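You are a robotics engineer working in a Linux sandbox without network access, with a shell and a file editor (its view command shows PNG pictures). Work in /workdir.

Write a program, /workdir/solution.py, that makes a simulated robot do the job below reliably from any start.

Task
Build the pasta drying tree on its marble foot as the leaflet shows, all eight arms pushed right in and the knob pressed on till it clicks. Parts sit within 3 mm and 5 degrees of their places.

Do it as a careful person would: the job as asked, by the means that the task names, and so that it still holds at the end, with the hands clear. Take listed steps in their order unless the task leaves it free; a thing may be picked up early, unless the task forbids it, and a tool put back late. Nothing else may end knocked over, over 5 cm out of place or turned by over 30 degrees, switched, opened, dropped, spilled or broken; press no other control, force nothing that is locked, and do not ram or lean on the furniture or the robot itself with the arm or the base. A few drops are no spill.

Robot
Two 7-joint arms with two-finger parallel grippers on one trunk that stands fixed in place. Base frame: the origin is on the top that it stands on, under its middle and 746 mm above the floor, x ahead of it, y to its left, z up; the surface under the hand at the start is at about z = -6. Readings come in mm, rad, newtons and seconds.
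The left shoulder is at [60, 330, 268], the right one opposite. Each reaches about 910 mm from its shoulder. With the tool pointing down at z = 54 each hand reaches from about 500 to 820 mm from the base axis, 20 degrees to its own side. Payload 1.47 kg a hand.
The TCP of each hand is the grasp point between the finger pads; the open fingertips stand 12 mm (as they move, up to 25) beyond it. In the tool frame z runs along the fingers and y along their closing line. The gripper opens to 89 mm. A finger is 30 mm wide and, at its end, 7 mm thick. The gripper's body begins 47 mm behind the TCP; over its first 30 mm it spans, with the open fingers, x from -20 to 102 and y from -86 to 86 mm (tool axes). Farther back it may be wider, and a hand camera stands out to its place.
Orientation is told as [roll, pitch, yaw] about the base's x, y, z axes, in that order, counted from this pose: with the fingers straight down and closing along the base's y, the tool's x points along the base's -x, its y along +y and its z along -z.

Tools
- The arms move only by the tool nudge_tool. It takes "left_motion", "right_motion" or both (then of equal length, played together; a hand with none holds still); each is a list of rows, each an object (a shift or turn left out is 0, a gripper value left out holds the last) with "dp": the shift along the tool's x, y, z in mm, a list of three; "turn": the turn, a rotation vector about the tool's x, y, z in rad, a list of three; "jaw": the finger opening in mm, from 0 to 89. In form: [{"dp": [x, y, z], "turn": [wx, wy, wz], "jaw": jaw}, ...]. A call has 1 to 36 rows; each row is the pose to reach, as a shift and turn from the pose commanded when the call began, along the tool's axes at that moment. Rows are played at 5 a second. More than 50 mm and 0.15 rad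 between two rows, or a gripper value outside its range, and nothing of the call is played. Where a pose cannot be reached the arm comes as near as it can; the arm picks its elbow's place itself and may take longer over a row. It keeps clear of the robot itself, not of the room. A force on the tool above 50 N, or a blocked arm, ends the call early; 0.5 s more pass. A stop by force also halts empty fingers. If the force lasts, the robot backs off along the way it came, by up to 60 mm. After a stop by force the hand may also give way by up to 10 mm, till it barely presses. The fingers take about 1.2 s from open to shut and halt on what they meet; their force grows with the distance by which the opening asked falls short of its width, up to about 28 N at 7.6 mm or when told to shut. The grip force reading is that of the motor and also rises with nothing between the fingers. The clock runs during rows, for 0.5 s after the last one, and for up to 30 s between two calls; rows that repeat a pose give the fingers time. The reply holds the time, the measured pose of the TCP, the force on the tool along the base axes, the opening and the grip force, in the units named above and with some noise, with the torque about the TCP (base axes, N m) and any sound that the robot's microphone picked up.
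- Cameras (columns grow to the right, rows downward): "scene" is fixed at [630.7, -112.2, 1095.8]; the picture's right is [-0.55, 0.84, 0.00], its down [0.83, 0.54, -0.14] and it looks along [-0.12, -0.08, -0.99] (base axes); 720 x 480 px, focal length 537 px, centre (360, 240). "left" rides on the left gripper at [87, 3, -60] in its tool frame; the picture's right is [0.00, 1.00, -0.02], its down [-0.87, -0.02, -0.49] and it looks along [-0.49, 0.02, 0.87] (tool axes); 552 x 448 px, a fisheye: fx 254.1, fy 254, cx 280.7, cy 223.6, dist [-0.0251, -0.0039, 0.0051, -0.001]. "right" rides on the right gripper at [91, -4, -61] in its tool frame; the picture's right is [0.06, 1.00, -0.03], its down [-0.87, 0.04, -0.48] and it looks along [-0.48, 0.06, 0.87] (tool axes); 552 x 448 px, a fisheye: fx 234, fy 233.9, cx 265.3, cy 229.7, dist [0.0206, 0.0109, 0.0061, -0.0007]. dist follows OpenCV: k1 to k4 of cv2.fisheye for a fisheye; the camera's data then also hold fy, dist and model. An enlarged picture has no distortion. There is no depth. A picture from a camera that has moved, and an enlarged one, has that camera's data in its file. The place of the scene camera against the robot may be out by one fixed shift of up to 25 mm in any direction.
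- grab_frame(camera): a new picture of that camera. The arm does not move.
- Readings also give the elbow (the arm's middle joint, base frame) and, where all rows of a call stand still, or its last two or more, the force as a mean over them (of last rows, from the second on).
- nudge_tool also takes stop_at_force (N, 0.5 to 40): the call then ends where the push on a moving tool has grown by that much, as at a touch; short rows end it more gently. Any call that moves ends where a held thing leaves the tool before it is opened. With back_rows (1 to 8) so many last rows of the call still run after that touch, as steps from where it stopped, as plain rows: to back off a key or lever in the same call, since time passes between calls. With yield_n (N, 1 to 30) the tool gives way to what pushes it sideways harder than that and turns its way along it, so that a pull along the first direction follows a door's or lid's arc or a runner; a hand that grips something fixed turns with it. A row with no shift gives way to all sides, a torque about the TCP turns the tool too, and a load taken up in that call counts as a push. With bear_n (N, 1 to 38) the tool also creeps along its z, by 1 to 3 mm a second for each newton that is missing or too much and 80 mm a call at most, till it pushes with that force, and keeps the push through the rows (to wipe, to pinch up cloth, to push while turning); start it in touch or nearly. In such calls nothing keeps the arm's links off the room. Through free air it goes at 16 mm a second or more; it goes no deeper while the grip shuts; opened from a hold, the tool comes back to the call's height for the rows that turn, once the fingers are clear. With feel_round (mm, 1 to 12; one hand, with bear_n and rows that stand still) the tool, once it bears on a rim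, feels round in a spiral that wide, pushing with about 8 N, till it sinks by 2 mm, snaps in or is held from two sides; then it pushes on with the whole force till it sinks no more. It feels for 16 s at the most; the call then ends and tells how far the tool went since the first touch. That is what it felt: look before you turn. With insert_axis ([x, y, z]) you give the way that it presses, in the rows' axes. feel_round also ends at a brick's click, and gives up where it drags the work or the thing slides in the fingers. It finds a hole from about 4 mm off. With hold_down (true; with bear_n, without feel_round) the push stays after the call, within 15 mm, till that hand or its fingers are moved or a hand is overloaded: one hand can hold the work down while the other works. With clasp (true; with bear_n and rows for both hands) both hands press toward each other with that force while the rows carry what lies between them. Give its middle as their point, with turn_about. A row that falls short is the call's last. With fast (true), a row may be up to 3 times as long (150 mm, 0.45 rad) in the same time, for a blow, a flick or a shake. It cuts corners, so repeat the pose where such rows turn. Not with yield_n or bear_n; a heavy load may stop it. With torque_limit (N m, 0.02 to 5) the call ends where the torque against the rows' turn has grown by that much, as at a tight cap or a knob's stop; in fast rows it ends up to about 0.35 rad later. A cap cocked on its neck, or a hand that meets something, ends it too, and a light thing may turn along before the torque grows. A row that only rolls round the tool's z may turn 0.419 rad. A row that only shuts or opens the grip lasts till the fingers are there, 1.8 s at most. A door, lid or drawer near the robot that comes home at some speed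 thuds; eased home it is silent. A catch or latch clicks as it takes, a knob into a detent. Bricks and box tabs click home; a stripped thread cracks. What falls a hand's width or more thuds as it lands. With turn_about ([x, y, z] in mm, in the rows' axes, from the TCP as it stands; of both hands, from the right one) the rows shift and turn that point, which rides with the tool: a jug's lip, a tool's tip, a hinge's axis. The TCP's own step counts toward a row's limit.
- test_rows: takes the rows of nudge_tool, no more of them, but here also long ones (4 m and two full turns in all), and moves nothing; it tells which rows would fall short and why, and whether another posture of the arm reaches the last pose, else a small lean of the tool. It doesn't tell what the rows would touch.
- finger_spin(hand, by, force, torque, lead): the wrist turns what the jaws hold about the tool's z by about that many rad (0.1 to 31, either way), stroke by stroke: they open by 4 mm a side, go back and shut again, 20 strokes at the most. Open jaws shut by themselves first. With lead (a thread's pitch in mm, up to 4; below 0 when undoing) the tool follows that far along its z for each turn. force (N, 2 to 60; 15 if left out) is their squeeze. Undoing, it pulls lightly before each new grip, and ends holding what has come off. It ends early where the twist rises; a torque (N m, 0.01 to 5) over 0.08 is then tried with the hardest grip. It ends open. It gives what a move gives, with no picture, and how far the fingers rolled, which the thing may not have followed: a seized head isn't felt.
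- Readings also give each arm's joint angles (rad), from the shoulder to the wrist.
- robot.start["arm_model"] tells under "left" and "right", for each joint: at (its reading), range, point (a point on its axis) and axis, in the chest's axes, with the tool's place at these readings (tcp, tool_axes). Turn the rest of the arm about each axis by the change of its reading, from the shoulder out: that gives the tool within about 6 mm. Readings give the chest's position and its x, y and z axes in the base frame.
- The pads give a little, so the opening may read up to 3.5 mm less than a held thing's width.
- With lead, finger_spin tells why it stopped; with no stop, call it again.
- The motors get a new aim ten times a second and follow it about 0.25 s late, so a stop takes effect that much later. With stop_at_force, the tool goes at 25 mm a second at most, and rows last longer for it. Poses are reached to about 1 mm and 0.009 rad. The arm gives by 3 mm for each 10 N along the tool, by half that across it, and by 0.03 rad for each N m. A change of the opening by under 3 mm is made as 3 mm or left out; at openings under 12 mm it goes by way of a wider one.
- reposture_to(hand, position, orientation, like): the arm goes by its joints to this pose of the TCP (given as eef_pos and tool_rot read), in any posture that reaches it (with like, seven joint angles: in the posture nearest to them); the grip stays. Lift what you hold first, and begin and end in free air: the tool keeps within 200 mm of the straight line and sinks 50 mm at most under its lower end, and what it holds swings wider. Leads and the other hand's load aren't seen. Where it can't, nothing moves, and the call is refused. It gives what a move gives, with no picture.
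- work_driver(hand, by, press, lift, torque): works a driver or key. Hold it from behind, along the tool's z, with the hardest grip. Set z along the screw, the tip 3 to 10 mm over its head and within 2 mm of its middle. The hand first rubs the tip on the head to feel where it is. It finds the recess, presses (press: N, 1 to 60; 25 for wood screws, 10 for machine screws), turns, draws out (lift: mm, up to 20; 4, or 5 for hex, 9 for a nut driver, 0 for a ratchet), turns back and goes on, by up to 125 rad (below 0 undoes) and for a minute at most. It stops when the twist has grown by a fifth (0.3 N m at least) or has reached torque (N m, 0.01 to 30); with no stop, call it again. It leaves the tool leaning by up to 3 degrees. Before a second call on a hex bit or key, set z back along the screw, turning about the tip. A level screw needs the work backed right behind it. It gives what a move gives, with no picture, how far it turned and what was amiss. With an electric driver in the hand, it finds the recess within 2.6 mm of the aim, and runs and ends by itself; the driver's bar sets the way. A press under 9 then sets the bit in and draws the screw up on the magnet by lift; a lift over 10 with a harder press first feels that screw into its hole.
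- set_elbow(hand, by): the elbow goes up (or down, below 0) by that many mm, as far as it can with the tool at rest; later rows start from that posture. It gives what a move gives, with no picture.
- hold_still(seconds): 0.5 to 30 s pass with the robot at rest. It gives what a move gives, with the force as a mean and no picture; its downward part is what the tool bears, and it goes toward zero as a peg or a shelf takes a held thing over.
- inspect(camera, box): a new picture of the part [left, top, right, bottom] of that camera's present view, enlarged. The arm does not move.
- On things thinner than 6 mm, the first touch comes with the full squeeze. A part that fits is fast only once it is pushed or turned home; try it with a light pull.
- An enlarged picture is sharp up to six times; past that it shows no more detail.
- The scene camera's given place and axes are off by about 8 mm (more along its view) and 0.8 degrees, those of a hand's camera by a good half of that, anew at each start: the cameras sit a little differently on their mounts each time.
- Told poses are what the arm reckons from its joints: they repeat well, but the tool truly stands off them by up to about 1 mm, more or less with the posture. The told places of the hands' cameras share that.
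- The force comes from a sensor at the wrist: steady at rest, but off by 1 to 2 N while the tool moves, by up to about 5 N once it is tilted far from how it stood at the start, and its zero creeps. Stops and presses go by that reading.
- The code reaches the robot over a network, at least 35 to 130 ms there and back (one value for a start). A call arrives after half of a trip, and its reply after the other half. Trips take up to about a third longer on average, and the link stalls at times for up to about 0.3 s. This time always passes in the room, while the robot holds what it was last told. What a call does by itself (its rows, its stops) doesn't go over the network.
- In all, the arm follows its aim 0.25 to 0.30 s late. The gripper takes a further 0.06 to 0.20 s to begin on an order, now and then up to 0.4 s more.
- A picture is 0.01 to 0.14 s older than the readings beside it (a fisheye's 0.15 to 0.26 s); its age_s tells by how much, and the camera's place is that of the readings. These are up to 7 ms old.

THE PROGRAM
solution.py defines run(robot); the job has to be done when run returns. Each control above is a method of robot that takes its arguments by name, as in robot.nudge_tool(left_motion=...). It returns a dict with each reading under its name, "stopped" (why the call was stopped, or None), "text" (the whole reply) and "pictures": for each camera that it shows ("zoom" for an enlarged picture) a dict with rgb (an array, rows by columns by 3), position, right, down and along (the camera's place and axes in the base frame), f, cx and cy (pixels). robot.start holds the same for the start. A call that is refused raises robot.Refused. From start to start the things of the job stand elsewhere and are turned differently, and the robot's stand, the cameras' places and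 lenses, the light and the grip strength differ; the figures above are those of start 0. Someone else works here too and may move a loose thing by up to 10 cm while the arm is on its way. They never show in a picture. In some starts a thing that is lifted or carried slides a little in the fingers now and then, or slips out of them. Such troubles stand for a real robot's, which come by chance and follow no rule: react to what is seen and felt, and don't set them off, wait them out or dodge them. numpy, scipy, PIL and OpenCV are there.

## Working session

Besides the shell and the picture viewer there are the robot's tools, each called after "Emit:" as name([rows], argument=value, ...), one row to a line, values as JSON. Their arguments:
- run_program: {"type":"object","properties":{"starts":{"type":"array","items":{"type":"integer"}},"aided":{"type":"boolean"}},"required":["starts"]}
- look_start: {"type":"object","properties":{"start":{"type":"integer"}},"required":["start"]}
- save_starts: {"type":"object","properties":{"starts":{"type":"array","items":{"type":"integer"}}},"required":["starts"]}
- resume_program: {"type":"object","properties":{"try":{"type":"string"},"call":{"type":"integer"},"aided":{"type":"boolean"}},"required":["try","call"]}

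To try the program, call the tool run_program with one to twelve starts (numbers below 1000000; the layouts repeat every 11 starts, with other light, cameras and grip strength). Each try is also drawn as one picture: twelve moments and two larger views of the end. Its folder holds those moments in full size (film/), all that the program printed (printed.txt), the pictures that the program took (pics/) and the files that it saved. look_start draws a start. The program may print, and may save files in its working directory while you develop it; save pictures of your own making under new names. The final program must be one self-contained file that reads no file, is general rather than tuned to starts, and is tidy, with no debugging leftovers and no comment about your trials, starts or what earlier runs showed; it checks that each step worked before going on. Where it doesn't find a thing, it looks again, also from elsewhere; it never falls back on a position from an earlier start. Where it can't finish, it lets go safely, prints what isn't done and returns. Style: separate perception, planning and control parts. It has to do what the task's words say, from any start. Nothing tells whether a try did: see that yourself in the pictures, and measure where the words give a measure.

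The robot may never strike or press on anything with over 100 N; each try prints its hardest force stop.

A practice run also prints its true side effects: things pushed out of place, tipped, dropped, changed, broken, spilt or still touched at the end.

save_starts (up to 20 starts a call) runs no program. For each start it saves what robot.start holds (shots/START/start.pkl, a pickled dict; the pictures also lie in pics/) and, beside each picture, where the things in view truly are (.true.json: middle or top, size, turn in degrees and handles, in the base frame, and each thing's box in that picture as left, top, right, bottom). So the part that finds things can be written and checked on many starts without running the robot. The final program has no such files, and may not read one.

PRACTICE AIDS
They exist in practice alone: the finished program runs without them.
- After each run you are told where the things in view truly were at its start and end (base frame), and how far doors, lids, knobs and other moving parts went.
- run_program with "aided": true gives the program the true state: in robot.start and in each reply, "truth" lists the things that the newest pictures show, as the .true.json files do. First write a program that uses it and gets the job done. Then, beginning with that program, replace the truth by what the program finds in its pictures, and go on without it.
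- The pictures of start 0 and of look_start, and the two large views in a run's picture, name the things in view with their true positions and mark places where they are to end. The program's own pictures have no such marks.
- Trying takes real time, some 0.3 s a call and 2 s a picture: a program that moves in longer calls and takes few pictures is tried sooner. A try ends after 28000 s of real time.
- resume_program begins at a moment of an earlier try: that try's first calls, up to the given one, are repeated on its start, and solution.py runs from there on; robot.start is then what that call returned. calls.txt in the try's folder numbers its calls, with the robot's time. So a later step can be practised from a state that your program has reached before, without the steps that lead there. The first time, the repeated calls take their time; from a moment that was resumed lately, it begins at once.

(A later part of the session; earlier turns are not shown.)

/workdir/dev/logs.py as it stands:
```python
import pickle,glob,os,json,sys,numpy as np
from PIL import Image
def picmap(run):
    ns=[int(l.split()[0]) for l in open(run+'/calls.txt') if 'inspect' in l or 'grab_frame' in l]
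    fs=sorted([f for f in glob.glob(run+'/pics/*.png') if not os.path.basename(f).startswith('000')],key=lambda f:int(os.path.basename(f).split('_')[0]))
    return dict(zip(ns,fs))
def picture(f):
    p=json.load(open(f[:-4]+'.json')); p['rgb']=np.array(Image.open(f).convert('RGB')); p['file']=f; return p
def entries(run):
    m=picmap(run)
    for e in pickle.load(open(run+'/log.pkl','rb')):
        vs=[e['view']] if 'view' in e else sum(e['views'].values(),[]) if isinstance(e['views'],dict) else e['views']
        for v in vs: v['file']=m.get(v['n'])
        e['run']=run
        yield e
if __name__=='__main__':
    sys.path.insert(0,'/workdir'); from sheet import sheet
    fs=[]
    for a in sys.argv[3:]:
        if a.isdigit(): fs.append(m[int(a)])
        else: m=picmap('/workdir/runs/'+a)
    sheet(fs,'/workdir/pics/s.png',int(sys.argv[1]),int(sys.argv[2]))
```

```bash
cd /workdir && for r in runs/04[5-9]* runs/050*; do echo "== $r"; grep "^X" $r/printed.txt | grep -v splays | sed 's/  */ /g; s/\[ /[/g' | cut -c1-200; done
```

```text
== runs/045_start34
X grip [88.3 -0. 19.1] pin [44.8 -57.7 26.8]
X 0 26 F [2.6 -0.6 0.1] M [0.2 -0.2 -0.3] d [0. 0. 0.] [0. 0. -0.] pin 33.0 0.0 dow -127.0 0 [3.0, 13.0] rest 150.0 0 [-9.0, 8.0]
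X up3 28 F [1.7 2.5 -9.8] M [0.2 0.2 -0.4] d [-1.1 -0.1 0.8] [-0.1 2.9 0.2] pin 33.0 0.0 dow -127.0 0 [3.0, 13.0] rest 150.0 0 [-9.0, 8.0]
X up5 30 F [2.6 4.4 -15.3] M [-0.4 0.4 0.2] d [-1.1 -1.1 1.5] [0.1 5.1 0.4] pin 33.0 -0.1 dow -127.0 0 [3.0, 14.0] rest 151.0 0 [-9.0, 8.0]
X out2 32 F [2.1 -1.1 -14. ] M [0.7 1.4 3.9] d [-1.8 -0.2 1.3] [0.4 5.1 -1.1] pin 33.0 -0.1 dow -128.0 0 [3.0, 14.0] rest 150.0 0 [-9.0, 8.0]
X out4 34 F [-0.2 -4. -12.5] M [1.5 1.1 5.8] d [-2.5 1.5 1.5] [0.8 4.9 -3. ] pin 33.0 -0.2 dow -129.0 0 [3.0, 14.0] rest 149.0 0 [-9.0, 8.0]
X out6 36 F [-1.8 -5.7 -11.9] M [1.5 0.9 5.6] d [-3.7 4.1 1.6] [0.7 4.8 -5.1] pin 33.0 0.0 dow -130.0 0 [3.0, 14.0] rest 147.0 0 [-9.0, 8.0]
X out8 38 F [-3.1 -5.7 -11.3] M [1.4 -0.5 6.2] d [-4.7 7. 1.6] [0.3 4.8 -7.2] pin 33.0 -0.1 dow -132.0 0 [3.0, 14.0] rest 146.0 0 [-9.0, 8.0]
X mid 40 F [2.6 4.5 -13.6] M [0.3 0.4 -3. ] d [-2.6 3.1 5.2] [-0.3 5.1 -0.6] pin 24.0 -2.7 dow -129.0 2 [2.0, 17.0] rest 148.0 2 [-9.0, 11.0]
X saw+ 42 F [-8.4 2.1 -13. ] M [0.1 -0.2 2. ] d [4.4 1.1 5.2] [-0.4 4.7 0.2] pin 20.0 -3.0 dow -127.0 2 [2.0, 17.0] rest 151.0 2 [-9.0, 11.0]
X saw- 44 F [11.7 8.2 -17.9] M [-1.1 3.4 -2.7] d [-5.4 2.5 6.2] [-0.9 5.8 0.3] pin 27.0 -3.2 dow -128.0 2 [3.0, 18.0] rest 149.0 1 [-9.0, 12.0]
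X mid 46 F [1.5 5.9 -16.1] M [-0.7 0.6 0.4] d [-0.8 0.7 6.7] [-0.6 5.4 0.3] pin 24.0 -3.4 dow -127.0 2 [3.0, 18.0] rest 151.0 1 [-9.0, 12.0]
X up8 48 F [2.3 5.9 -18.6] M [-0.8 0.1 0.1] d [-1.4 0.6 10.1] [-0.6 8.3 0.5] pin 28.0 -1.6 dow -127.0 3 [5.0, 21.0] rest 151.0 2 [-9.0, 15.0]
X up11 50 F [2.3 3.5 -10.1] M [-0.2 0.3 0.1] d [-4.9 1.8 15.1] [-0.4 10.8 0.3] pin 23.0 -4.9 dow -127.0 1 [3.0, 14.0] rest 151.0 0 [-9.0, 8.0]
X up14 52 F [-0.5 -0.1 -0.7] M [0.1 0.7 0.1] d [-8.1 0.1 21.4] [0. 13.9 0. ] pin 0.0 -4.6 dow -127.0 1 [3.0, 14.0] rest 151.0 0 [-9.0, 8.0]
X FREE
== runs/046_start34
== runs/047_start34
== runs/048_start34
X grip [17.2 0. 18.6] pin [93.4 -58.9 29.6]
X 0 25 F [1.1 -0.3 0.1] M [-0.1 0.2 -0.1] d [0. 0. 0.] [-0. -0. -0.] pin 17.0 0.0 dow -128.0 0 [3.0, 13.0] rest 150.0 0 [-9.0, 8.0]
X up1 27 F [0.8 -0.6 0.1] M [-0.1 -1.7 0.2] d [-0.2 -0.1 0.1] [-0.1 0.5 0.1] pin 17.0 0.0 dow -128.0 0 [3.0, 14.0] rest 150.0 0 [-9.0, 8.0]
X up2 29 F [-1.4 -2. -0.5] M [-0.1 2.4 6.2] d [-1.1 -1.3 1.1] [0.3 2.5 1.1] pin 16.0 0.1 dow -125.0 3 [2.0, 20.0] rest 150.0 0 [-9.0, 8.0]
X up3 31 F [-0.1 -4.1 0.5] M [-0.7 -1.1 5. ] d [-1.3 -1.4 1.1] [0. 2.8 1.1] pin 16.0 0.1 dow -125.0 3 [1.0, 20.0] rest 150.0 0 [-9.0, 8.0]
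X up5 33 F [-0.9 -3.3 -0.8] M [-0.7 -1.7 5.1] d [-1.7 -1.4 1.2] [-0.1 4.6 1. ] pin 16.0 0.1 dow -125.0 5 [1.0, 23.0] rest 150.0 0 [-9.0, 8.0]
X up7 35 F [-0.6 -3. -1.8] M [-0.5 -1.9 5.1] d [-2.5 -1.3 1.9] [-0.1 6.9 0.9] pin 16.0 0.1 dow -125.0 7 [0.0, 27.0] rest 150.0 0 [-9.0, 8.0]
X up10 37 F [-0.6 -3.7 -0.8] M [-1.3 -1.7 4.8] d [-3.8 -1.4 2.5] [0.2 9.6 0.7] pin 16.0 0.3 dow -126.0 9 [-1.0, 32.0] rest 150.0 0 [-9.0, 8.0]
X lift3 39 F [-1.1 -2.9 -4.3] M [-0.7 -0.6 4.3] d [-2.5 -1.5 3.7] [-0.1 7.3 0.6] pin 16.0 0.5 dow -126.0 7 [2.0, 29.0] rest 149.0 1 [-9.0, 10.0]
X lift6 41 F [-0.7 -3.1 -5.2] M [-0.8 -0.4 3. ] d [-2.1 -1.1 6.1] [0.3 7.2 0.6] pin 17.0 0.9 dow -126.0 7 [4.0, 31.0] rest 149.0 2 [-9.0, 12.0]
X lift9 43 F [-0.2 -0.9 -1.4] M [-0.6 -0.3 -0.2] d [-2.3 0.5 11.7] [0.1 7.2 0. ] pin 15.0 0.1 dow -127.0 7 [10.0, 37.0] rest 149.0 0 [-9.0, 8.0]
== runs/049_start43
== runs/050_start43
X grip [32.8 0. 17.4] pin [90.9 -102.7 30.1]
X 0 24 F [-1.1 -0.2 -0.1] M [-0.1 -0.1 0.5] d [0. 0. 0.] [0. -0. 0.] pin 15.0 0.0 dow -163.0 0 [6.0, 17.0] rest 115.0 0 [-6.0, 11.0]
X up1 26 F [0.2 1.1 -0.1] M [-0.4 -3.2 0. ] d [-0.2 -0.2 0.1] [-0.2 0.5 0.1] pin 15.0 0.0 dow -163.0 0 [6.0, 17.0] rest 115.0 0 [-6.0, 11.0]
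X up2 28 F [-0.2 0.1 -1.3] M [-0.1 -2.4 0. ] d [-0.7 -0.3 0.4] [-0.1 1.7 0.1] pin 15.0 0.0 dow -163.0 0 [6.0, 17.0] rest 115.0 0 [-6.0, 11.0]
X up4 30 F [-0.3 0.3 -1.8] M [-0.4 -2.5 0. ] d [-1.5 -0.3 0.8] [0. 3.4 0.1] pin 15.0 0.0 dow -163.0 0 [6.0, 17.0] rest 115.0 0 [-6.0, 11.0]
X up7 32 F [-1.4 -0.5 -4.4] M [0.2 -2.6 0.9] d [-2.1 0.1 1.7] [-0.2 6.5 0.1] pin 15.0 0.0 dow -162.0 0 [6.0, 17.0] rest 115.0 0 [-6.0, 11.0]
X back 34 F [-0.8 -0.5 0.7] M [0.2 2.7 0.5] d [-0.3 -0.1 0.2] [0.1 0.5 0.1] pin 15.0 0.0 dow -163.0 0 [6.0, 17.0] rest 115.0 0 [-6.0, 11.0]
X down 36 F [-0.4 -0.1 1.5] M [0.2 2. -0.1] d [1. -0.2 -0.7] [-0.1 -2.7 0.1] pin 15.0 0.0 dow -163.0 0 [6.0, 17.0] rest 115.0 0 [-6.0, 11.0]
X slide5 38 F [4.1 1.7 1.2] M [-0.3 -2.1 -0.4] d [-2.1 -0.7 0.4] [-0.4 1.7 -0.3] pin 14.0 0.0 dow -163.0 0 [6.0, 17.0] rest 115.0 0 [-6.0, 11.0]
X slide10 40 F [6.7 1.8 1.6] M [-0.4 -1.6 -3.1] d [-4.6 -1.4 0.3] [-0.4 1.9 -0.9] pin 13.0 0.1 dow -164.0 0 [6.0, 17.0] rest 114.0 0 [-6.0, 11.0]
X slide15 42 F [8.8 0.8 1.9] M [0. -0.8 -4.9] d [-7. -2.4 0.2] [-0.3 2.2 -1.5] pin 12.0 0.1 dow -165.0 0 [6.0, 17.0] rest 113.0 0 [-6.0, 11.0]
X up4 44 F [4.7 -1.2 -0.8] M [0.8 -2.5 -5.4] d [-7.6 -2.4 0.6] [-0.1 3.7 -1.4] pin 12.0 0.1 dow -165.0 0 [6.0, 17.0] rest 113.0 0 [-6.0, 11.0]
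X up7 46 F [5.3 -0.2 -1.7] M [0.8 -2.8 -5.5] d [-9. -2.3 0.6] [-0.2 6.9 -1.5] pin 12.0 0.1 dow -165.0 0 [6.0, 17.0] rest 113.0 0 [-6.0, 11.0]
X lift3 48 F [-0.9 -1.8 -7.4] M [-0.3 -3.3 1. ] d [-2.8 0.3 4.1] [-0.2 6.6 0.1] pin 17.0 1.0 dow -162.0 1 [8.0, 21.0] rest 115.0 1 [-6.0, 15.0]
X lift9 50 F [-1.5 -1.5 -9. ] M [-0.3 -2.9 0.7] d [-2.9 -0.4 10. ] [-0.1 6.6 0.1] pin 21.0 2.8 dow -162.0 3 [12.0, 27.0] rest 115.0 3 [-6.0, 22.0]
```

```bash
cd /workdir && for r in runs/036_start34 runs/036_start43 runs/037_start34 runs/037_start43 runs/041_start34 runs/041_start43 runs/04[2-5]* runs/048* runs/050*; do echo -n "$r: "; grep -E "grasp nud|^  rest|^X grip" $r/printed.txt | awk '/grasp/{for(i=1;i<=NF;i++) if($i=="o") o=$(i+1)} /^  rest/{printf "%s:%s ", substr($2,1,1), o} /^X grip/{printf "X:%s ",o}'; echo; done; python3 dev/logs.py 3 420 045_start34 26 30 48 048_start34 25 27 29
```

```text
runs/036_start34: F:10.3 F:10.3 T:10.3 T:10.3 T:10.3 T:10.3 T:10.3 T:10.3 T:10.3 T:10.8 
runs/036_start43: F:10.8 T:10.4 F:10.8 F:10.4 F:10.4 F:10.4 T:10.4 T:10.4 T:10.4 T:10.4 F:10.8 T:10.4 T:10.4 T:10.4 
runs/037_start34: T:10.3 T:10.3 T:10.3 T:10.3 T:10.3 T:10.3 T:10.8 T:10.8 
runs/037_start43: F:10.8 T:10.4 F:10.8 F:10.4 F:10.4 T:10.4 T:10.4 T:10.4 T:10.4 T:10.4 T:10.4 T:10.4 
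runs/041_start34: F:10.3 F:10.3 F:10.3 F:10.3 F:10.3 F:10.3 F:10.3 T:10.3 T:10.8 T:10.3 T:10.3 T:10.3 T:10.3 T:10.3 T:10.8 
runs/041_start43: F:10.4 F:10.4 F:10.4 F:10.4 T:10.4 T:10.4 T:10.4 T:10.4 T:10.4 T:10.4 T:10.8 T:10.4 
runs/042_start43: 
runs/043_start43: X:10.8 
runs/044_start43: 
runs/045_start34: X:10.3 
runs/048_start34: X:10.3 
runs/050_start43: X:10.4 Traceback (most recent call last):
  File "/workdir/dev/logs.py", line 20, in <module>
    if a.isdigit(): fs.append(m[int(a)])
                              ~^^^^^^^^
KeyError: 26
```

View /workdir/pics/s.png

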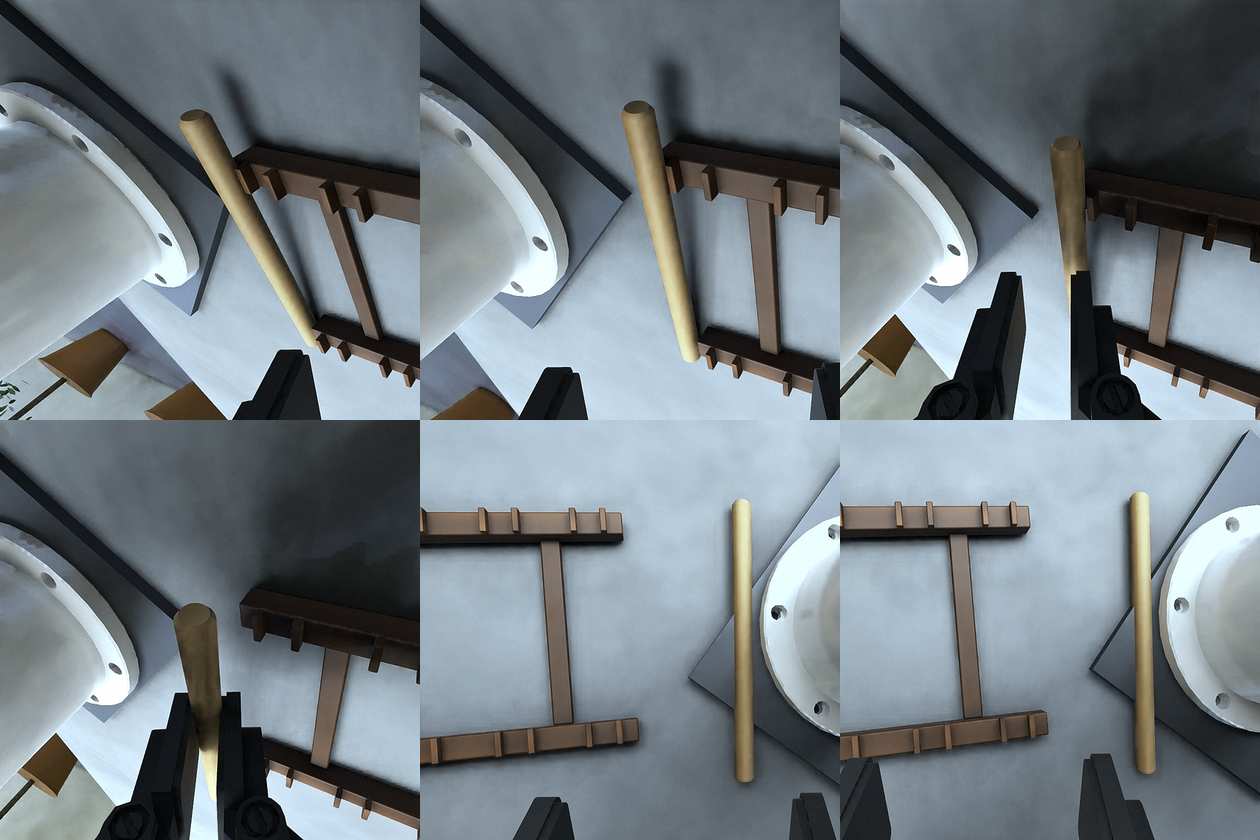

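```bash
cd /workdir && ls && wc -l src/*.py && cat build.sh && ls dev && ls runs | tail -30
```

```text
__pycache__
build.sh
dev
fake.sh
inj.sh
pics
rep.sh
runs
sheet.py
shots
solution.py
src
src_036
src_037
src_041
src_051
src_bak1
start0
tools_truth.py
   189 src/a_geometry.py
   475 src/b_perception.py
   836 src/c_planning.py
   125 src/d_control.py
   769 src/e_job.py
  2394 total
#!/bin/bash
# build.sh final | dev [STEPS] | stub [STEPS]
cd /workdir
cat src/a_geometry.py src/b_perception.py src/c_planning.py src/d_control.py src/e_job.py > solution.py
if [ "$1" != final ]; then python3 dev/patch.py; echo "VERBOSE=True; STEPS=${2:-99}; TRIES=${3:-5}" >> solution.py; cat dev/shim.py >> solution.py; fi
if [ "$1" = stub ]; then cat dev/stub.py >> solution.py; fi
if [ "$1" = dev ]; then cat dev/spy.py >> solution.py; fi
python3 -m py_compile solution.py && wc -l solution.py
e1.py
e2.py
e3.py
e4.py
e5.py
e6.py
e7.py
ed.py
eh.py
end.py
events.py
fake.py
fake_tip.py
fakedrop.py
fstat.py
inject.py
kin0.py
lib0.py
logs.py
loose.py
m1.py
m2.py
m3.py
m4.py
mkresume.py
off.py
ov.py
ov2.py
p1.py
p2.py
p3.py
p4.py
p5.py
p6.py
p7.py
p8.py
p9.py
patch.py
pl.py
reachdowel.py
reachmap.py
shim.py
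show.py
spy.py
stub.py
study.py
study2.py
study3.py
study4.py
study5.py
track.py
why.py
x1.py
x2.py
x3.py
x4.py
x5.py
x6.py
x7.py
x8.py
039_start33
041_start20
041_start28
041_start34
041_start35
041_start38
041_start40
041_start43
042_start43
043_start43
044_start43
045_start34
046_start34
047_start34
048_start34
049_start43
050_start43
051_start44
051_start45
051_start46
051_start47
051_start48
051_start49
051_start50
051_start51
051_start52
051_start53
051_start54
051_start56
052_start2
```

```bash
cd /workdir && cat src/e_job.py
```

```text
# ======================================================================================
# The job
# ======================================================================================

WIDTHS = {"post": [POST_WIDTH], "head": [2 * NECK_RADIUS, 2 * COLLAR_RADIUS], "dowel": [2 * DOWEL_RADIUS],
          "knob": [2 * KNOB_RADIUS]}
SURVEY_SPOTS = [(260, 170), (400, -190), (180, -60), (570, -200), (90, 130), (270, 330), (420, 20), (260, -260)]
PECKS = 1.9 * np.array([(0, 0, 0), X, -X, Y, -Y, 2 * X, -2 * X, X + Y, -X - Y, X - Y, Y - X])    # tries round a hole
SEATING_FORCE = 40.0        # more than a dowel's press fit takes
PIVOT_TORQUE = 0.22         # N m: more than pivots a dowel in its hole, less than turns the foot


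@dataclass
class Load:
    hand: str
    kind: str
    held: np.ndarray        # the part's pose in the tool's frame
    tipped: bool            # whether it is only held to be stood up
    rolled: bool            # whether it is a dowel that may have rolled from the way in which it fits tightest


class Job:
    def __init__(self, robot):
        self.rig, self.world = Rig(robot), World()
        self.sight = Sight(self.world, robot.start["pictures"], self.rig.aim)
        self.arms = {hand: ArmModel(robot.start, hand, self.sight.mounts[hand]) for hand in OTHER}
        self.planner = Planner(self.world, self.arms)
        self.tactics = Tactics(self.world, self.planner)
        self.load = None
        self.proud = None           # the hole whose dowel is started but not yet home
        self.crooked = set(range(8))
        self.knob_sits = self.knob_clicked = False
        self.tree_missed = False

    # ---- getting about

    def carried(self, hand):
        load = self.load
        return load_balls(load.kind, load.held, self.world.scale) if load and load.hand == hand else ()

    def go(self, hand, posture):
        rig, other = self.rig, OTHER[hand]
        if np.abs(rig.posture(hand) - posture).max() > 0.02:
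            rods = self.planner.arm_rods(other, rig.posture(other), rig.opening(other), self.carried(other))
            route = self.planner.path(hand, rig.posture(hand), posture, rods, rig.opening(hand), self.carried(hand))
            if route is None:
                raise Setback(f"the {hand} arm has no free way")
            rig.travel(hand, self.arms[hand], route)

    def park(self, hand):
        self.go(hand, self.planner.rest[hand])

    def begin(self, choice, what, jaw=None, alone=True):
        """Brings a hand to the first pose of a choice, with the other hand out of the way."""
        if choice.mark < 0:
            raise Setback(f"no hand can {what}")
        rig, hand = self.rig, choice.hand
        if alone:
            self.park(OTHER[hand])
        if jaw is not None and jaw < rig.opening(hand) - 8:
            rig.grip(hand, jaw)
        try:
            self.go(hand, choice.postures[0])
            rig.reach(hand, choice.poses[0], jaw=jaw)
        except Setback:
            self.planner.balked.append((hand, choice.postures[0]))
            raise
        return hand

    def get_ready(self):
        rig = self.rig
        for hand in OTHER:
            rise = max(0, HEADROOM + 50 - rig.pose(hand)[2, 3])
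            rig.move(hand, shifted(rig.aim[hand], UP * rise))
        near = {hand: np.linalg.norm(origin(rig.pose(hand)) - self.arms[OTHER[hand]].base) for hand in OTHER}
        for hand in sorted(OTHER, key=near.get):
            self.park(hand)

    # ---- looking

    def look(self, hand, points=None):
        """A picture from a hand's camera, enlarged so as to just show the points."""
        rig = self.rig
        box = None if points is None else self.sight.box(hand, rig.pose(hand), points)
        picture = rig.picture(hand, box)
        return self.sight.view(hand, {side: (rig.pose(side), rig.opening(side)) for side in OTHER}, picture)

    def survey(self, wanted):
        """Looks over the table from one place after another till it has seen so many of each kind."""
        world, sight = self.world, self.sight
        hands = [hand for hand in OTHER if not self.carried(hand)]
        found = {kind: [] for kind in wanted}
        for spot in world.missed + SURVEY_SPOTS:
            choice = best(choice for hand in hands
                          for choice in self.tactics.vantages(hand, np.r_[spot, world.table], 440, (-30, -15)))
            lacking = [kind for kind in wanted if len(found[kind]) < wanted[kind]]
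            if not lacking:
                break
            if choice.mark > 0:
                view = self.look(self.begin(choice, "look", jaw=89))
                for kind in lacking:
                    self.collect(choice.hand, kind, sight.spot(kind, view, wanted[kind] + 2), found[kind], wanted[kind])
        world.missed = []
        for kind, parts in found.items():
            if not parts:
                raise Setback(f"no {kind} is to be seen")
            world.loose[kind] = parts
            world.seen_dowels += [part.copy() for part in parts if kind == "dowel"]
            world.outline += [corner[:2] for part in parts for corner in sight.bounds(kind, part, -5)]

    def collect(self, hand, kind, guesses, found, count):
        """Adds to those found the guesses that an enlarged picture bears out."""
        for guess in guesses:
            if len(found) < count and not any(same_place(guess, other) for other in found):
                part = self.sight.fit_loose(kind, guess, [self.look(hand, self.sight.bounds(kind, guess, 28))])
                if part is not None and not any(same_place(part, other) for other in found):
                    found.append(part)

    def measure_foot(self):
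        """Finds the foot, the table's height, the kit's size and how the cameras sit on the hands."""
        rig, world = self.rig, self.world
        self.survey({"foot": 1})
        world.foot = world.loose.pop("foot")[0]
        world.foot[2, 3] = world.table + FOOT_HEIGHT
        looks = []
        for hand in OTHER:
            for choice in self.tactics.calibration_tour(hand):
                self.begin(choice, "look at the foot")
                looks.append((hand, self.look(hand, self.sight.bounds("foot", world.foot, 22))))
        offsets = self.sight.calibrate(looks)
        if offsets is None:
            raise Setback("the looks at the foot don't agree")
        for hand, offset in offsets.items():
            rig.offset[hand] = rig.offset[hand] + offset
            rig.aim[hand] = shifted(rig.aim[hand], offset)

    def find_parts(self):
        self.survey({"post": 1, "head": 1, "knob": 1, "dowel": 8})

    def find_tree(self):
        """Finds the foot again, and with it all that it carries."""
        world = self.world
        choice = best(choice for hand in OTHER if not self.carried(hand)
                      for choice in self.tactics.vantages(hand, origin(world.foot), 480, (-45, -30, -15)))
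        hand = self.begin(choice, "look for the foot", jaw=89)
        foot = self.sight.hunt_foot(self.look(hand, self.sight.bounds("foot", world.foot, 100)))
        if foot is None:
            raise Setback("the foot is not to be seen")
        shift = (origin(foot) - origin(world.foot)) * [1, 1, 0]
        world.foot = shifted(world.foot, shift)
        world.head = None if world.head is None else shifted(world.head, shift)

    def see(self, hand, kind, guess, margin, window=None):
        """The pose of the foot or of a part that stands on it."""
        view = self.look(hand, self.sight.bounds(window or kind, guess, margin))
        found = self.sight.fit(kind, guess, [view], LYING if kind == "foot" else STANDING)
        if found is None:
            self.tree_missed = True
            raise Setback(f"the {kind} is not where it was")
        return found

    def see_head(self, hand):
        world = self.world
        world.head = self.see(hand, "head", world.head, 22)
        world.foot = shifted(world.foot, (origin(world.head) - origin(world.foot)) * [1, 1, 0])

    def locate(self, hand, kind, part):
        """Puts right the pose of a loose part and of those beside it, from where the hand is and from a step aside."""
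        rig, world = self.rig, self.world
        here, bounds = rig.aim[hand], self.sight.bounds(kind, part, 18)
        views = []
        aside = self.tactics.step_aside(hand, rig.posture(hand), rig.opening(hand))
        if aside is not None:
            rig.reach(hand, here @ aside)
            views.append(self.look(hand, bounds))
            rig.reach(hand, here)
        views.append(self.look(hand, bounds))
        for other in world.loose[kind]:
            if np.linalg.norm(origin(other) - origin(part)) < 42:
                found = self.sight.fit_loose(kind, other, views)
                if found is not None:
                    other[:] = found
                elif other is part:
                    self.lose(kind, origin(part))
                    raise Setback(f"the {kind} is not where it was")

    # ---- taking and putting

    def take(self, kind, part, hands=tuple(OTHER)):
        """Looks at a loose part from close by, grips it and lifts it."""
        rig, world = self.rig, self.world
        choice = self.close_in(kind, part, hands)
        hand, (clear, over, grasp) = choice.hand, choice.poses
        rig.reach(hand, over, jaw=OPENING[kind])
        window = self.sight.bounds(kind, part, 25)
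        before = self.look(hand, window) if kind == "dowel" else None
        self.grasp(hand, kind, grasp, max(bite(choice.option) - LEAST_BITE, 1.2) if kind == "dowel" else 4.5)
        held = inverse(rig.pose(hand)) @ grasp @ choice.option
        held = pose(origin(held) * [1, 0, 1], np.cross(axis(held), axis(held) * [1, 0, 1])) @ pose(turn=turn_of(held))
        lain = rig.aim[hand]
        if kind == "dowel" and self.tactics.is_jammed(part):
            self.unhook(choice, part)
        rolled = kind == "dowel" and self.tactics.may_have_rolled(part)
        self.load = Load(hand, kind, held, is_tipped(kind, part), rolled)
        rig.move(hand, shifted(lain, UP * 14), over, step=6)
        self.check_load()
        if before and not self.sight.rest_stayed(part, before, rig.pose(hand) @ held, self.look(hand, window)):
            world.stuck.append(part.copy())
            rig.move(hand, lain, step=3, guard=6, free=False)
            self.let_go(hand, OPENING[kind], over)
            raise Setback("the rest came up with the dowel")
        world.loose[kind] = [other for other in world.loose[kind] if other is not part]
        rig.reach(hand, clear, step=15)

    def close_in(self, kind, part, hands):
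        """Brings a hand over a loose part; gives the way to take it as it is seen from there."""
        choice = self.tactics.taking(kind, part, hands)
        for _ in range(3):
            hand = self.begin(choice, f"take the {kind}", jaw=56)
            self.locate(hand, kind, part)
            choice = self.tactics.taking(kind, part, hands, like=choice)
            if choice.hand == hand and np.abs(choice.postures[0] - self.rig.posture(hand)).max() < ALIKE + 0.1:
                return choice
        raise Setback(f"no grip on the {kind} holds up to a close look")

    def grasp(self, hand, kind, tool, slack=4.5):
        """Lowers the open fingers round a part, to within slack of a pose, and shuts them on it."""
        rig = self.rig
        idle = rig.force(hand)
        for _ in range(2):
            rig.move(hand, tool, step=3, guard=5, free=False)
            self.ease(hand, idle)
            if rig.pose(hand)[2, 3] - tool[2, 3] < slack:
                break
        else:
            self.world.futile.append(tool)
            raise Setback(f"the fingers met something above the {kind}")
        width = rig.grip(hand, 0)
        if not any(-4 < width - usual * self.world.scale < 2.5 for usual in WIDTHS[kind]):
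            self.world.futile.append(tool)
            raise Setback(f"the fingers shut to {width} mm, which is not the {kind}")

    def unhook(self, taking, dowel):
        """Works a gripped dowel out from between the lugs while the other hand's fingertips hold the rest down."""
        rig, hand = self.rig, taking.hand
        choice = self.tactics.pinning(taking, dowel)
        self.world.shaken.append(origin(dowel).copy())
        if choice.mark < 0:
            return
        helper = self.begin(choice, "hold the rest down", jaw=0, alone=False)
        clear, over, touch = choice.poses
        self.world.futile += [touch, taking.poses[2]]
        rig.reach(helper, over, step=12)
        idle = {side: rig.force(side) for side in OTHER}
        rig.move(helper, shifted(touch, -UP * 14), step=2, guard=8, free=False)
        for _ in range(4):
            push = rig.force(helper) - idle[helper]
            rig.move(helper, shifted(rig.aim[helper], np.clip((push - 26 * UP) / [5, 5, 2], -6, 6)), step=2, free=False)
        for move in [move @ rig.aim[hand] for move in self.tactics.unhooking(dowel)]:
            rig.move(hand, move, step=1.2, free=False)
        for _ in range(8):
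            if 2.5 < (idle[hand] - rig.force(hand))[2] < 20:
                rig.move(hand, shifted(rig.aim[hand], UP * 2), step=1.2, free=False)
        rig.move(helper, over, clear, step=12)

    def ease(self, hand, idle):
        """Lifts a hand that bears on something till it just doesn't."""
        for _ in range(3):
            push = (self.rig.force(hand) - idle)[2]
            if push < 1.2:
                return
            self.rig.move(hand, shifted(self.rig.aim[hand], UP * (0.7 + push / 3)), free=False)

    def lose(self, kind, near):
        self.world.loose[kind] = []
        self.world.missed.append(near[:2])

    def need(self, kind, count=1):
        if not self.world.loose[kind]:
            self.survey({kind: count})

    def check_load(self):
        load = self.load
        if self.rig.opening(load.hand) < WIDTHS[load.kind][0] * self.world.scale - 5:
            self.load, self.world.upset = None, True
            self.lose(load.kind, origin(self.rig.pose(load.hand)))
            raise Setback(f"the {load.kind} slipped out of the fingers")

    def check_hold(self):
        """Sees with the carrying hand's camera how its load lies in the fingers."""
        self.check_load()
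        load, tool = self.load, self.rig.pose(self.load.hand)
        view = self.look(load.hand, self.sight.bounds(load.kind, tool @ load.held, 10, held=load.kind != "dowel"))
        self.fit_load(view, (HELD, SLID))

    def fit_load(self, view, spreads):
        view = view.within(self.rig.pose(self.load.hand))
        for spread in spreads:
            held = self.sight.fit(self.load.kind, self.load.held, [view], spread)
            if held is not None:
                self.load.held = held
                return True
        return False

    def aim_load(self, goal, at, step=15):
        """Brings the load to a pose, truest at this height on its axis."""
        rig, load = self.rig, self.load
        rig.reach(load.hand, goal @ inverse(load.held), step=step)
< truncated lines 310-474 >
...r_dowel(hand, holder, fit.option)
        self.press_dowel(hand, holder, fit.option)
        self.let_go(holder, OPENING["head"], shifted(rig.aim[holder], UP * 55))

    def hold_head(self, hold):
        holder = self.begin(hold, "hold the head", jaw=OPENING["head"], alone=False)
        self.see_head(holder)
        grip = self.tactics.neck_grip(bearing(axis(hold.poses[0], 0)))
        self.rig.reach(holder, shifted(grip, UP * 28))
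        self.grasp(holder, "head", grip)
        return holder

    def sight_dowel(self, hand, holder, hole):
        """Sees the head and the carried dowel with the same camera, that of the hand that holds the head."""
        rig, world, load = self.rig, self.world, self.load
        self.check_hold()
        self.see_head(holder)
        ahead = world.seat(hole) @ pose(UP * (HOLE_DEPTH * world.scale + 14))
        rig.reach(hand, ahead @ inverse(load.held), step=12)
        self.check_load()
        if not self.fit_load(self.look(holder, self.sight.bounds("dowel", ahead, 14, held=True)), (CHECKED, HELD)):
            raise Setback("the dowel is not to be seen in the fingers")

    def enter_dowel(self, hand, holder, hole):
        """Starts the carried dowel in its hole, firmly enough to stay there, and lets go of it."""
        rig, world = self.rig, self.world
        for offset in PECKS:
            self.sight_dowel(hand, holder, hole)
            mouth = world.seat(hole) @ pose(UP * HOLE_DEPTH * world.scale)
            depth = partial(self.depth, mouth, origin(rig.pose(holder)))
            self.aim_load(mouth @ pose(offset + UP * 4), -DOWEL_LENGTH / 2)
            clear = shifted(rig.aim[hand], 10 * axis(mouth))
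            went, tight = self.feed(axis(mouth), depth)
            if went > 5:
                break
            rig.reach(hand, clear, step=5)
        else:
            raise Setback("the dowel won't go into its hole")
        if self.load.rolled or not tight:
            dowel = rig.aim[hand] @ self.load.held
            self.roll_tight(dowel @ pose(UP * origin(inverse(dowel) @ mouth)), depth)
        world.filled.add(hole)
        self.proud = hole
        self.let_go(hand, 26, shifted(rig.aim[hand], 45 * axis(mouth)))

    def depth(self, mouth, anchor):
        """How far the carried dowel is past the mouth of its hole, which moves as the holder does from its anchor."""
        rig, load = self.rig, self.load
        give = origin(rig.pose(OTHER[load.hand])) - anchor
        return (origin(mouth) + give - origin(rig.pose(load.hand) @ load.held)) @ axis(mouth)

    def feed(self, out, depth):
        """Moves the dowel on, yielding sideways, till it meets a firm resistance. Tells how deep it went, and
        whether it met any."""
        rig, hand = self.rig, self.load.hand
        idle, shift = rig.force(hand), -10 * out
        for _ in range(8):
            rig.reach(hand, shifted(rig.aim[hand], shift), step=2, free=False)
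            self.check_load()
            push = rig.force(hand) - idle
            force, went = push @ out, depth()
            if force > 13 or went > 14 or (force > 6 and went < 4):
                break
            shift = np.clip((push - force * out) / 4, -1, 1) - np.clip((15 - force) / 2, 2, 5) * out
        rig.reach(hand, shifted(rig.aim[hand], out * force / 2), step=3, free=False)
        return went, force > 4

    def roll_tight(self, mouth, depth):
        """Rolls the dowel in the mouth of its hole to where it fits tightest, and feeds it in so."""
        load = self.load
        rolls = self.tactics.rolls(load.hand, self.rig.postures(), mouth, load.held)
        slack, tightest = self.feel_fit(mouth, depth, rolls)
        now = roll_of(load.held)
        tightest = np.clip(wrap(now + tightest, np.pi / 2), -MOST_ROLL, MOST_ROLL) - now
        if np.abs(rolls - tightest).min() < ROLL_STEP:
            self.roll_load(mouth, tightest)
            if self.feed(axis(mouth), depth)[1]:
                return
        self.roll_load(mouth, slack, UP * 17)
        load.held, load.rolled = load.held @ pose(turn=-UP * tightest), False
        raise Setback("the dowel is slack in its hole the way it is held")

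    def feel_fit(self, mouth, depth, rolls):
        """Tries the dowel lightly at one roll after another till it changes from slack to tight or back.
        Tells a roll at which it is slack, and the one at which it should be tightest."""
        tight = []
        for roll in rolls:
            self.roll_load(mouth, roll)
            start = depth()
            self.roll_load(mouth, roll, -UP * 11)
            tight.append(depth() - start < 7)
            if tight[-1] != tight[0]:
                edge, beyond = roll - np.sign(roll) * ROLL_STEP / 2, np.sign(roll) * TIGHT_ROLL
                return (0.0, edge + beyond) if tight[-1] else (roll, edge - beyond)
        return 0.0, rolls.mean() + (0 if tight[0] else np.pi / 4)

    def roll_load(self, mouth, roll, then=(0, 0, 0)):
        """Rolls the carried dowel with its tip just within the mouth of a hole, and then shifts it in its own axes."""
        rig, load = self.rig, self.load
        now = turn_of(inverse(mouth) @ rig.aim[load.hand] @ load.held)[2]
        way = [mouth @ pose(-UP * 3, UP * angle) for angle in np.linspace(now, roll, 4)]
        way.append(way[-1] @ pose(then))
        rig.reach(load.hand, *[dowel @ inverse(load.held) for dowel in way], step=3, free=False)
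        self.check_load()

    def press_dowel(self, hand, holder, hole):
        """Pushes a started dowel home by its end, against the hand on the neck."""
        rig, world = self.rig, self.world
        seat = world.seat(hole)
        behind = self.tactics.push_pose(seat @ pose(UP * (HOLE_DEPTH * world.scale + 2)))
        rig.reach(hand, behind)
        rig.grip(hand, 0)
        rest = origin(rig.aim[holder])
        for _ in range(3):
            short = self.push_end(hand, holder, seat)
            rig.move_both({hand: origin(behind) - origin(rig.aim[hand]), holder: rest - origin(rig.aim[holder])}, 5)
            if short < 0.5:
                break
        rig.reach(hand, shifted(rig.aim[hand], UP * 50))
        if short >= 0.5:
            raise Setback("the dowel won't go right in")
        self.proud = None
        if short == -np.inf:
            world.filled.remove(hole)
            self.lose("dowel", origin(seat))
            raise Setback("the dowel has fallen out of its hole")

    def push_end(self, hand, holder, seat):
        """Pushes harder and harder. The holder keeps its place; the pusher yields so as not to bend the
        dowel, which would jam. Tells how far short of home it stopped: -inf if there was nothing to push."""
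        rig, out = self.rig, axis(seat)
        idle, idle_moment, holder_idle = rig.force(hand), rig.moment(hand), rig.force(holder)
        anchor, root = origin(rig.pose(holder)), self.world.on_axis(seat, DOWEL_ROOT)
        length = np.linalg.norm(origin(self.tactics.push_pose(seat)) - root)
        shifts, hard_at = {hand: -20 * out, holder: 4 * out}, []
        for _ in range(18):
            if not rig.move_both(shifts, int(np.linalg.norm(shifts[hand]) / 4) + 1):
                break
            push, give = rig.force(hand) - idle, anchor - origin(rig.pose(holder))
            lever = origin(rig.pose(hand)) + give - root
            bending = 1000 * (rig.moment(hand) - idle_moment) + np.cross(lever, push)
            sideways = np.cross(bending, lever) / (lever @ lever)
            force, short = push @ out, np.linalg.norm(lever) - length
            if short < -6 and force < 3:
                return -np.inf
            hard_at = hard_at + [short] if force > SEATING_FORCE - 8 else []
            if len(hard_at) > 2 and force > SEATING_FORCE and short < 0.5 and hard_at[-3] - short < 0.7:
                return short
            advance = np.clip((SEATING_FORCE + 4 - force) / 2, -2, 7)
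            give[2] = np.clip((rig.force(holder) - holder_idle)[2] / 6, -1, 1)
            shifts = {hand: (give @ out - advance) * out + np.clip((2.5 if short > 0 else 1) * sideways, -3, 3),
                      holder: give + 0.25 * advance * unit(out * [1, 1, 0])}
        return np.inf

    def true_arms(self):
        """Sets every arm straight, and once more those that then stand askew when seen from above."""
        for _ in range(3):
            while self.crooked:
                choice = handiest(self.tactics.turnings(self.crooked, [0, 0.2, -0.2]), self.rig.postures())
                if choice.mark > 0:
                    self.true_arm(choice)
                self.crooked.remove(choice.option[0])
            crown = self.world.on_axis(self.world.head, HOLE_HEIGHT)
            choices = [choice for hand in OTHER for choice in self.tactics.vantages(hand, crown, 380)]
            if choices:
                hand = self.begin(handiest(choices, self.rig.postures()), "look at the arms", jaw=89)
                tips = [self.world.on_axis(self.world.seat(hole), DOWEL_LENGTH / 2 + 15) for hole in range(8)]
                self.crooked = self.sight.crooked_arms(self.look(hand, np.array(tips)))
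            if not self.crooked:
                return

    def true_arm(self, choice):
        """Pivots a dowel from one end of the sideways play in its hole to the other, and then to the middle."""
        rig = self.rig
        hand = self.begin(choice, "set an arm straight", jaw=PEEPING)
        self.see_head(hand)
        self.grasp(hand, "dowel", self.tactics.root_grip(*choice.option))
        start = rig.aim[hand]
        stops = self.feel_play(hand, PIVOT_TORQUE)
        rig.move(hand, turned(start, origin(self.world.head), stops[0] - 1.6 * DOWEL_PLAY), step=2, free=False)
        self.let_go(hand, PEEPING, shifted(rig.aim[hand], UP * 50))

    def feel_play(self, hand, torque):
        """Turns a hand round the head's axis, one way and then the other. Tells at which angles it met the torque."""
        rig, start, stops = self.rig, self.rig.aim[hand], []
        for angle in (17 * DEG, -20 * DEG):
            rig.twist(hand, origin(self.world.head), angle, torque)
            stops.append(turn_of(rig.pose(hand) @ inverse(start))[2])
        return stops

    def set_knob(self):
        rig, world = self.rig, self.world
        if self.knob_sits:
            return
        choice, home = self.bring("knob")
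        hand = choice.hand
        self.see_head(hand)
        home = shifted(home, world.on_axis(world.head, NECK_TOP) - origin(home))
        for offset in PECKS @ choice.poses[0][:3, :3].T:
            self.check_hold()
            if self.lower(shifted(home, offset), 0, (PEG_TOP - NECK_TOP) * world.scale, 4) < 7:
                break
            rig.reach(hand, shifted(rig.aim[hand], UP * 20), step=10)
        else:
            raise Setback("the knob won't go onto its peg")
        self.knob_sits, self.knob_clicked = True, rig.heard("snap", "click")
        self.let_go(hand, OPENING["knob"], shifted(rig.aim[hand], UP * 45))

    def press_knob(self):
        """Presses on the knob with the shut fingertips, harder and harder, till it has clicked."""
        rig = self.rig
        choice = self.tactics.from_above(NECK_TOP + KNOB_HEIGHT, 0, rig.postures())
        hand, top = self.begin(choice, "press the knob", jaw=0), choice.poses[1]
        rig.reach(hand, shifted(top, UP * 10), step=10)
        idle, sink = rig.force(hand), 12
        for _ in range(12):
            astray = (origin(top) - origin(rig.pose(hand))) * [1, 1, 0]
            rig.move(hand, shifted(rig.aim[hand], astray - UP * sink), step=3, free=False)
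            force = (rig.force(hand) - idle)[2]
            self.knob_clicked |= rig.heard("snap", "click")
            if force > (20 if self.knob_clicked else SEATING_FORCE):
                break
            sink = np.clip((SEATING_FORCE + 3 - force) / 3, 1, 4)
        rig.reach(hand, choice.poses[0], step=10)
        if not self.knob_clicked:
            raise Setback("the knob has not clicked")

    def square_head(self):
        """Turns the head to the middle of the play that the post has in it and in the foot."""
        rig = self.rig
        choice = self.tactics.from_above(DISC_TOP + 2, OPENING["head"], rig.postures())
        hand = self.begin(choice, "turn the head", jaw=OPENING["head"])
        self.grasp(hand, "head", choice.poses[1])
        start = rig.aim[hand]
        stops = self.feel_play(hand, PIVOT_TORQUE / 2)
        rig.move(hand, turned(start, origin(self.world.head), np.mean(stops)), step=2, free=False)
        self.let_go(hand, OPENING["head"], shifted(rig.aim[hand], UP * 65))

    def clear_hands(self):
        for hand in OTHER:
            self.park(hand)

    # ---- setbacks

    def draw_back(self):
        """Empty hands let go of what they steady, and both hands rise."""
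        rig = self.rig
        if self.load:
            with suppress(Setback):
                self.check_load()
        for hand in OTHER:
            if not self.carried(hand) and 3 < rig.opening(hand) < 80 and rig.reading[f"{hand}_grasp_force"] > 8:
                rig.grip(hand, rig.opening(hand) + 9)
            if rig.pose(hand)[2, 3] < HEADROOM:
                rig.move(hand, shifted(rig.aim[hand], UP * 25), backed(shifted(rig.aim[hand], UP * 25), 35), step=10)

    def attempt(self, step, tries=24):
        """Tries a step till it has worked. A fit or a plan that comes to nothing counts as a setback, too."""
        for count in range(1, tries + 1):
            try:
                if count > 1:
                    self.draw_back()
                if self.tree_missed:
                    self.tree_missed = False
                    self.find_tree()
                if self.load and count % 3 == 0:
                    self.put_down()
                step()
                return True
            except (Setback, ArithmeticError, LookupError, ValueError, cv2.error) as trouble:
                print(f"Setback: {trouble}.")
        return False

    def steps(self):
        return ([("raising the hands", self.get_ready), ("finding the foot", self.measure_foot),
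                 ("finding the parts", self.find_parts), ("the post", self.set_post), ("the head", self.set_head),
                 ("laying the knob ready", self.free_knob)]
                + [(f"arm {count}", partial(self.fit_arm, count)) for count in range(1, 9)]
                + [("setting the arms straight", self.true_arms), ("the knob", self.set_knob),
                   ("pressing the knob on", self.press_knob), ("squaring the head", self.square_head)])

    def leave(self):
        if self.load:
            self.put_down()
        self.clear_hands()


def run(robot):
    job = Job(robot)
    steps = job.steps()
    while steps and job.attempt(steps[0][1]):
        steps.pop(0)
    if steps:
        print("Not done:", ", ".join(name for name, _ in steps))
        job.attempt(job.draw_back)
    job.attempt(job.leave)
```

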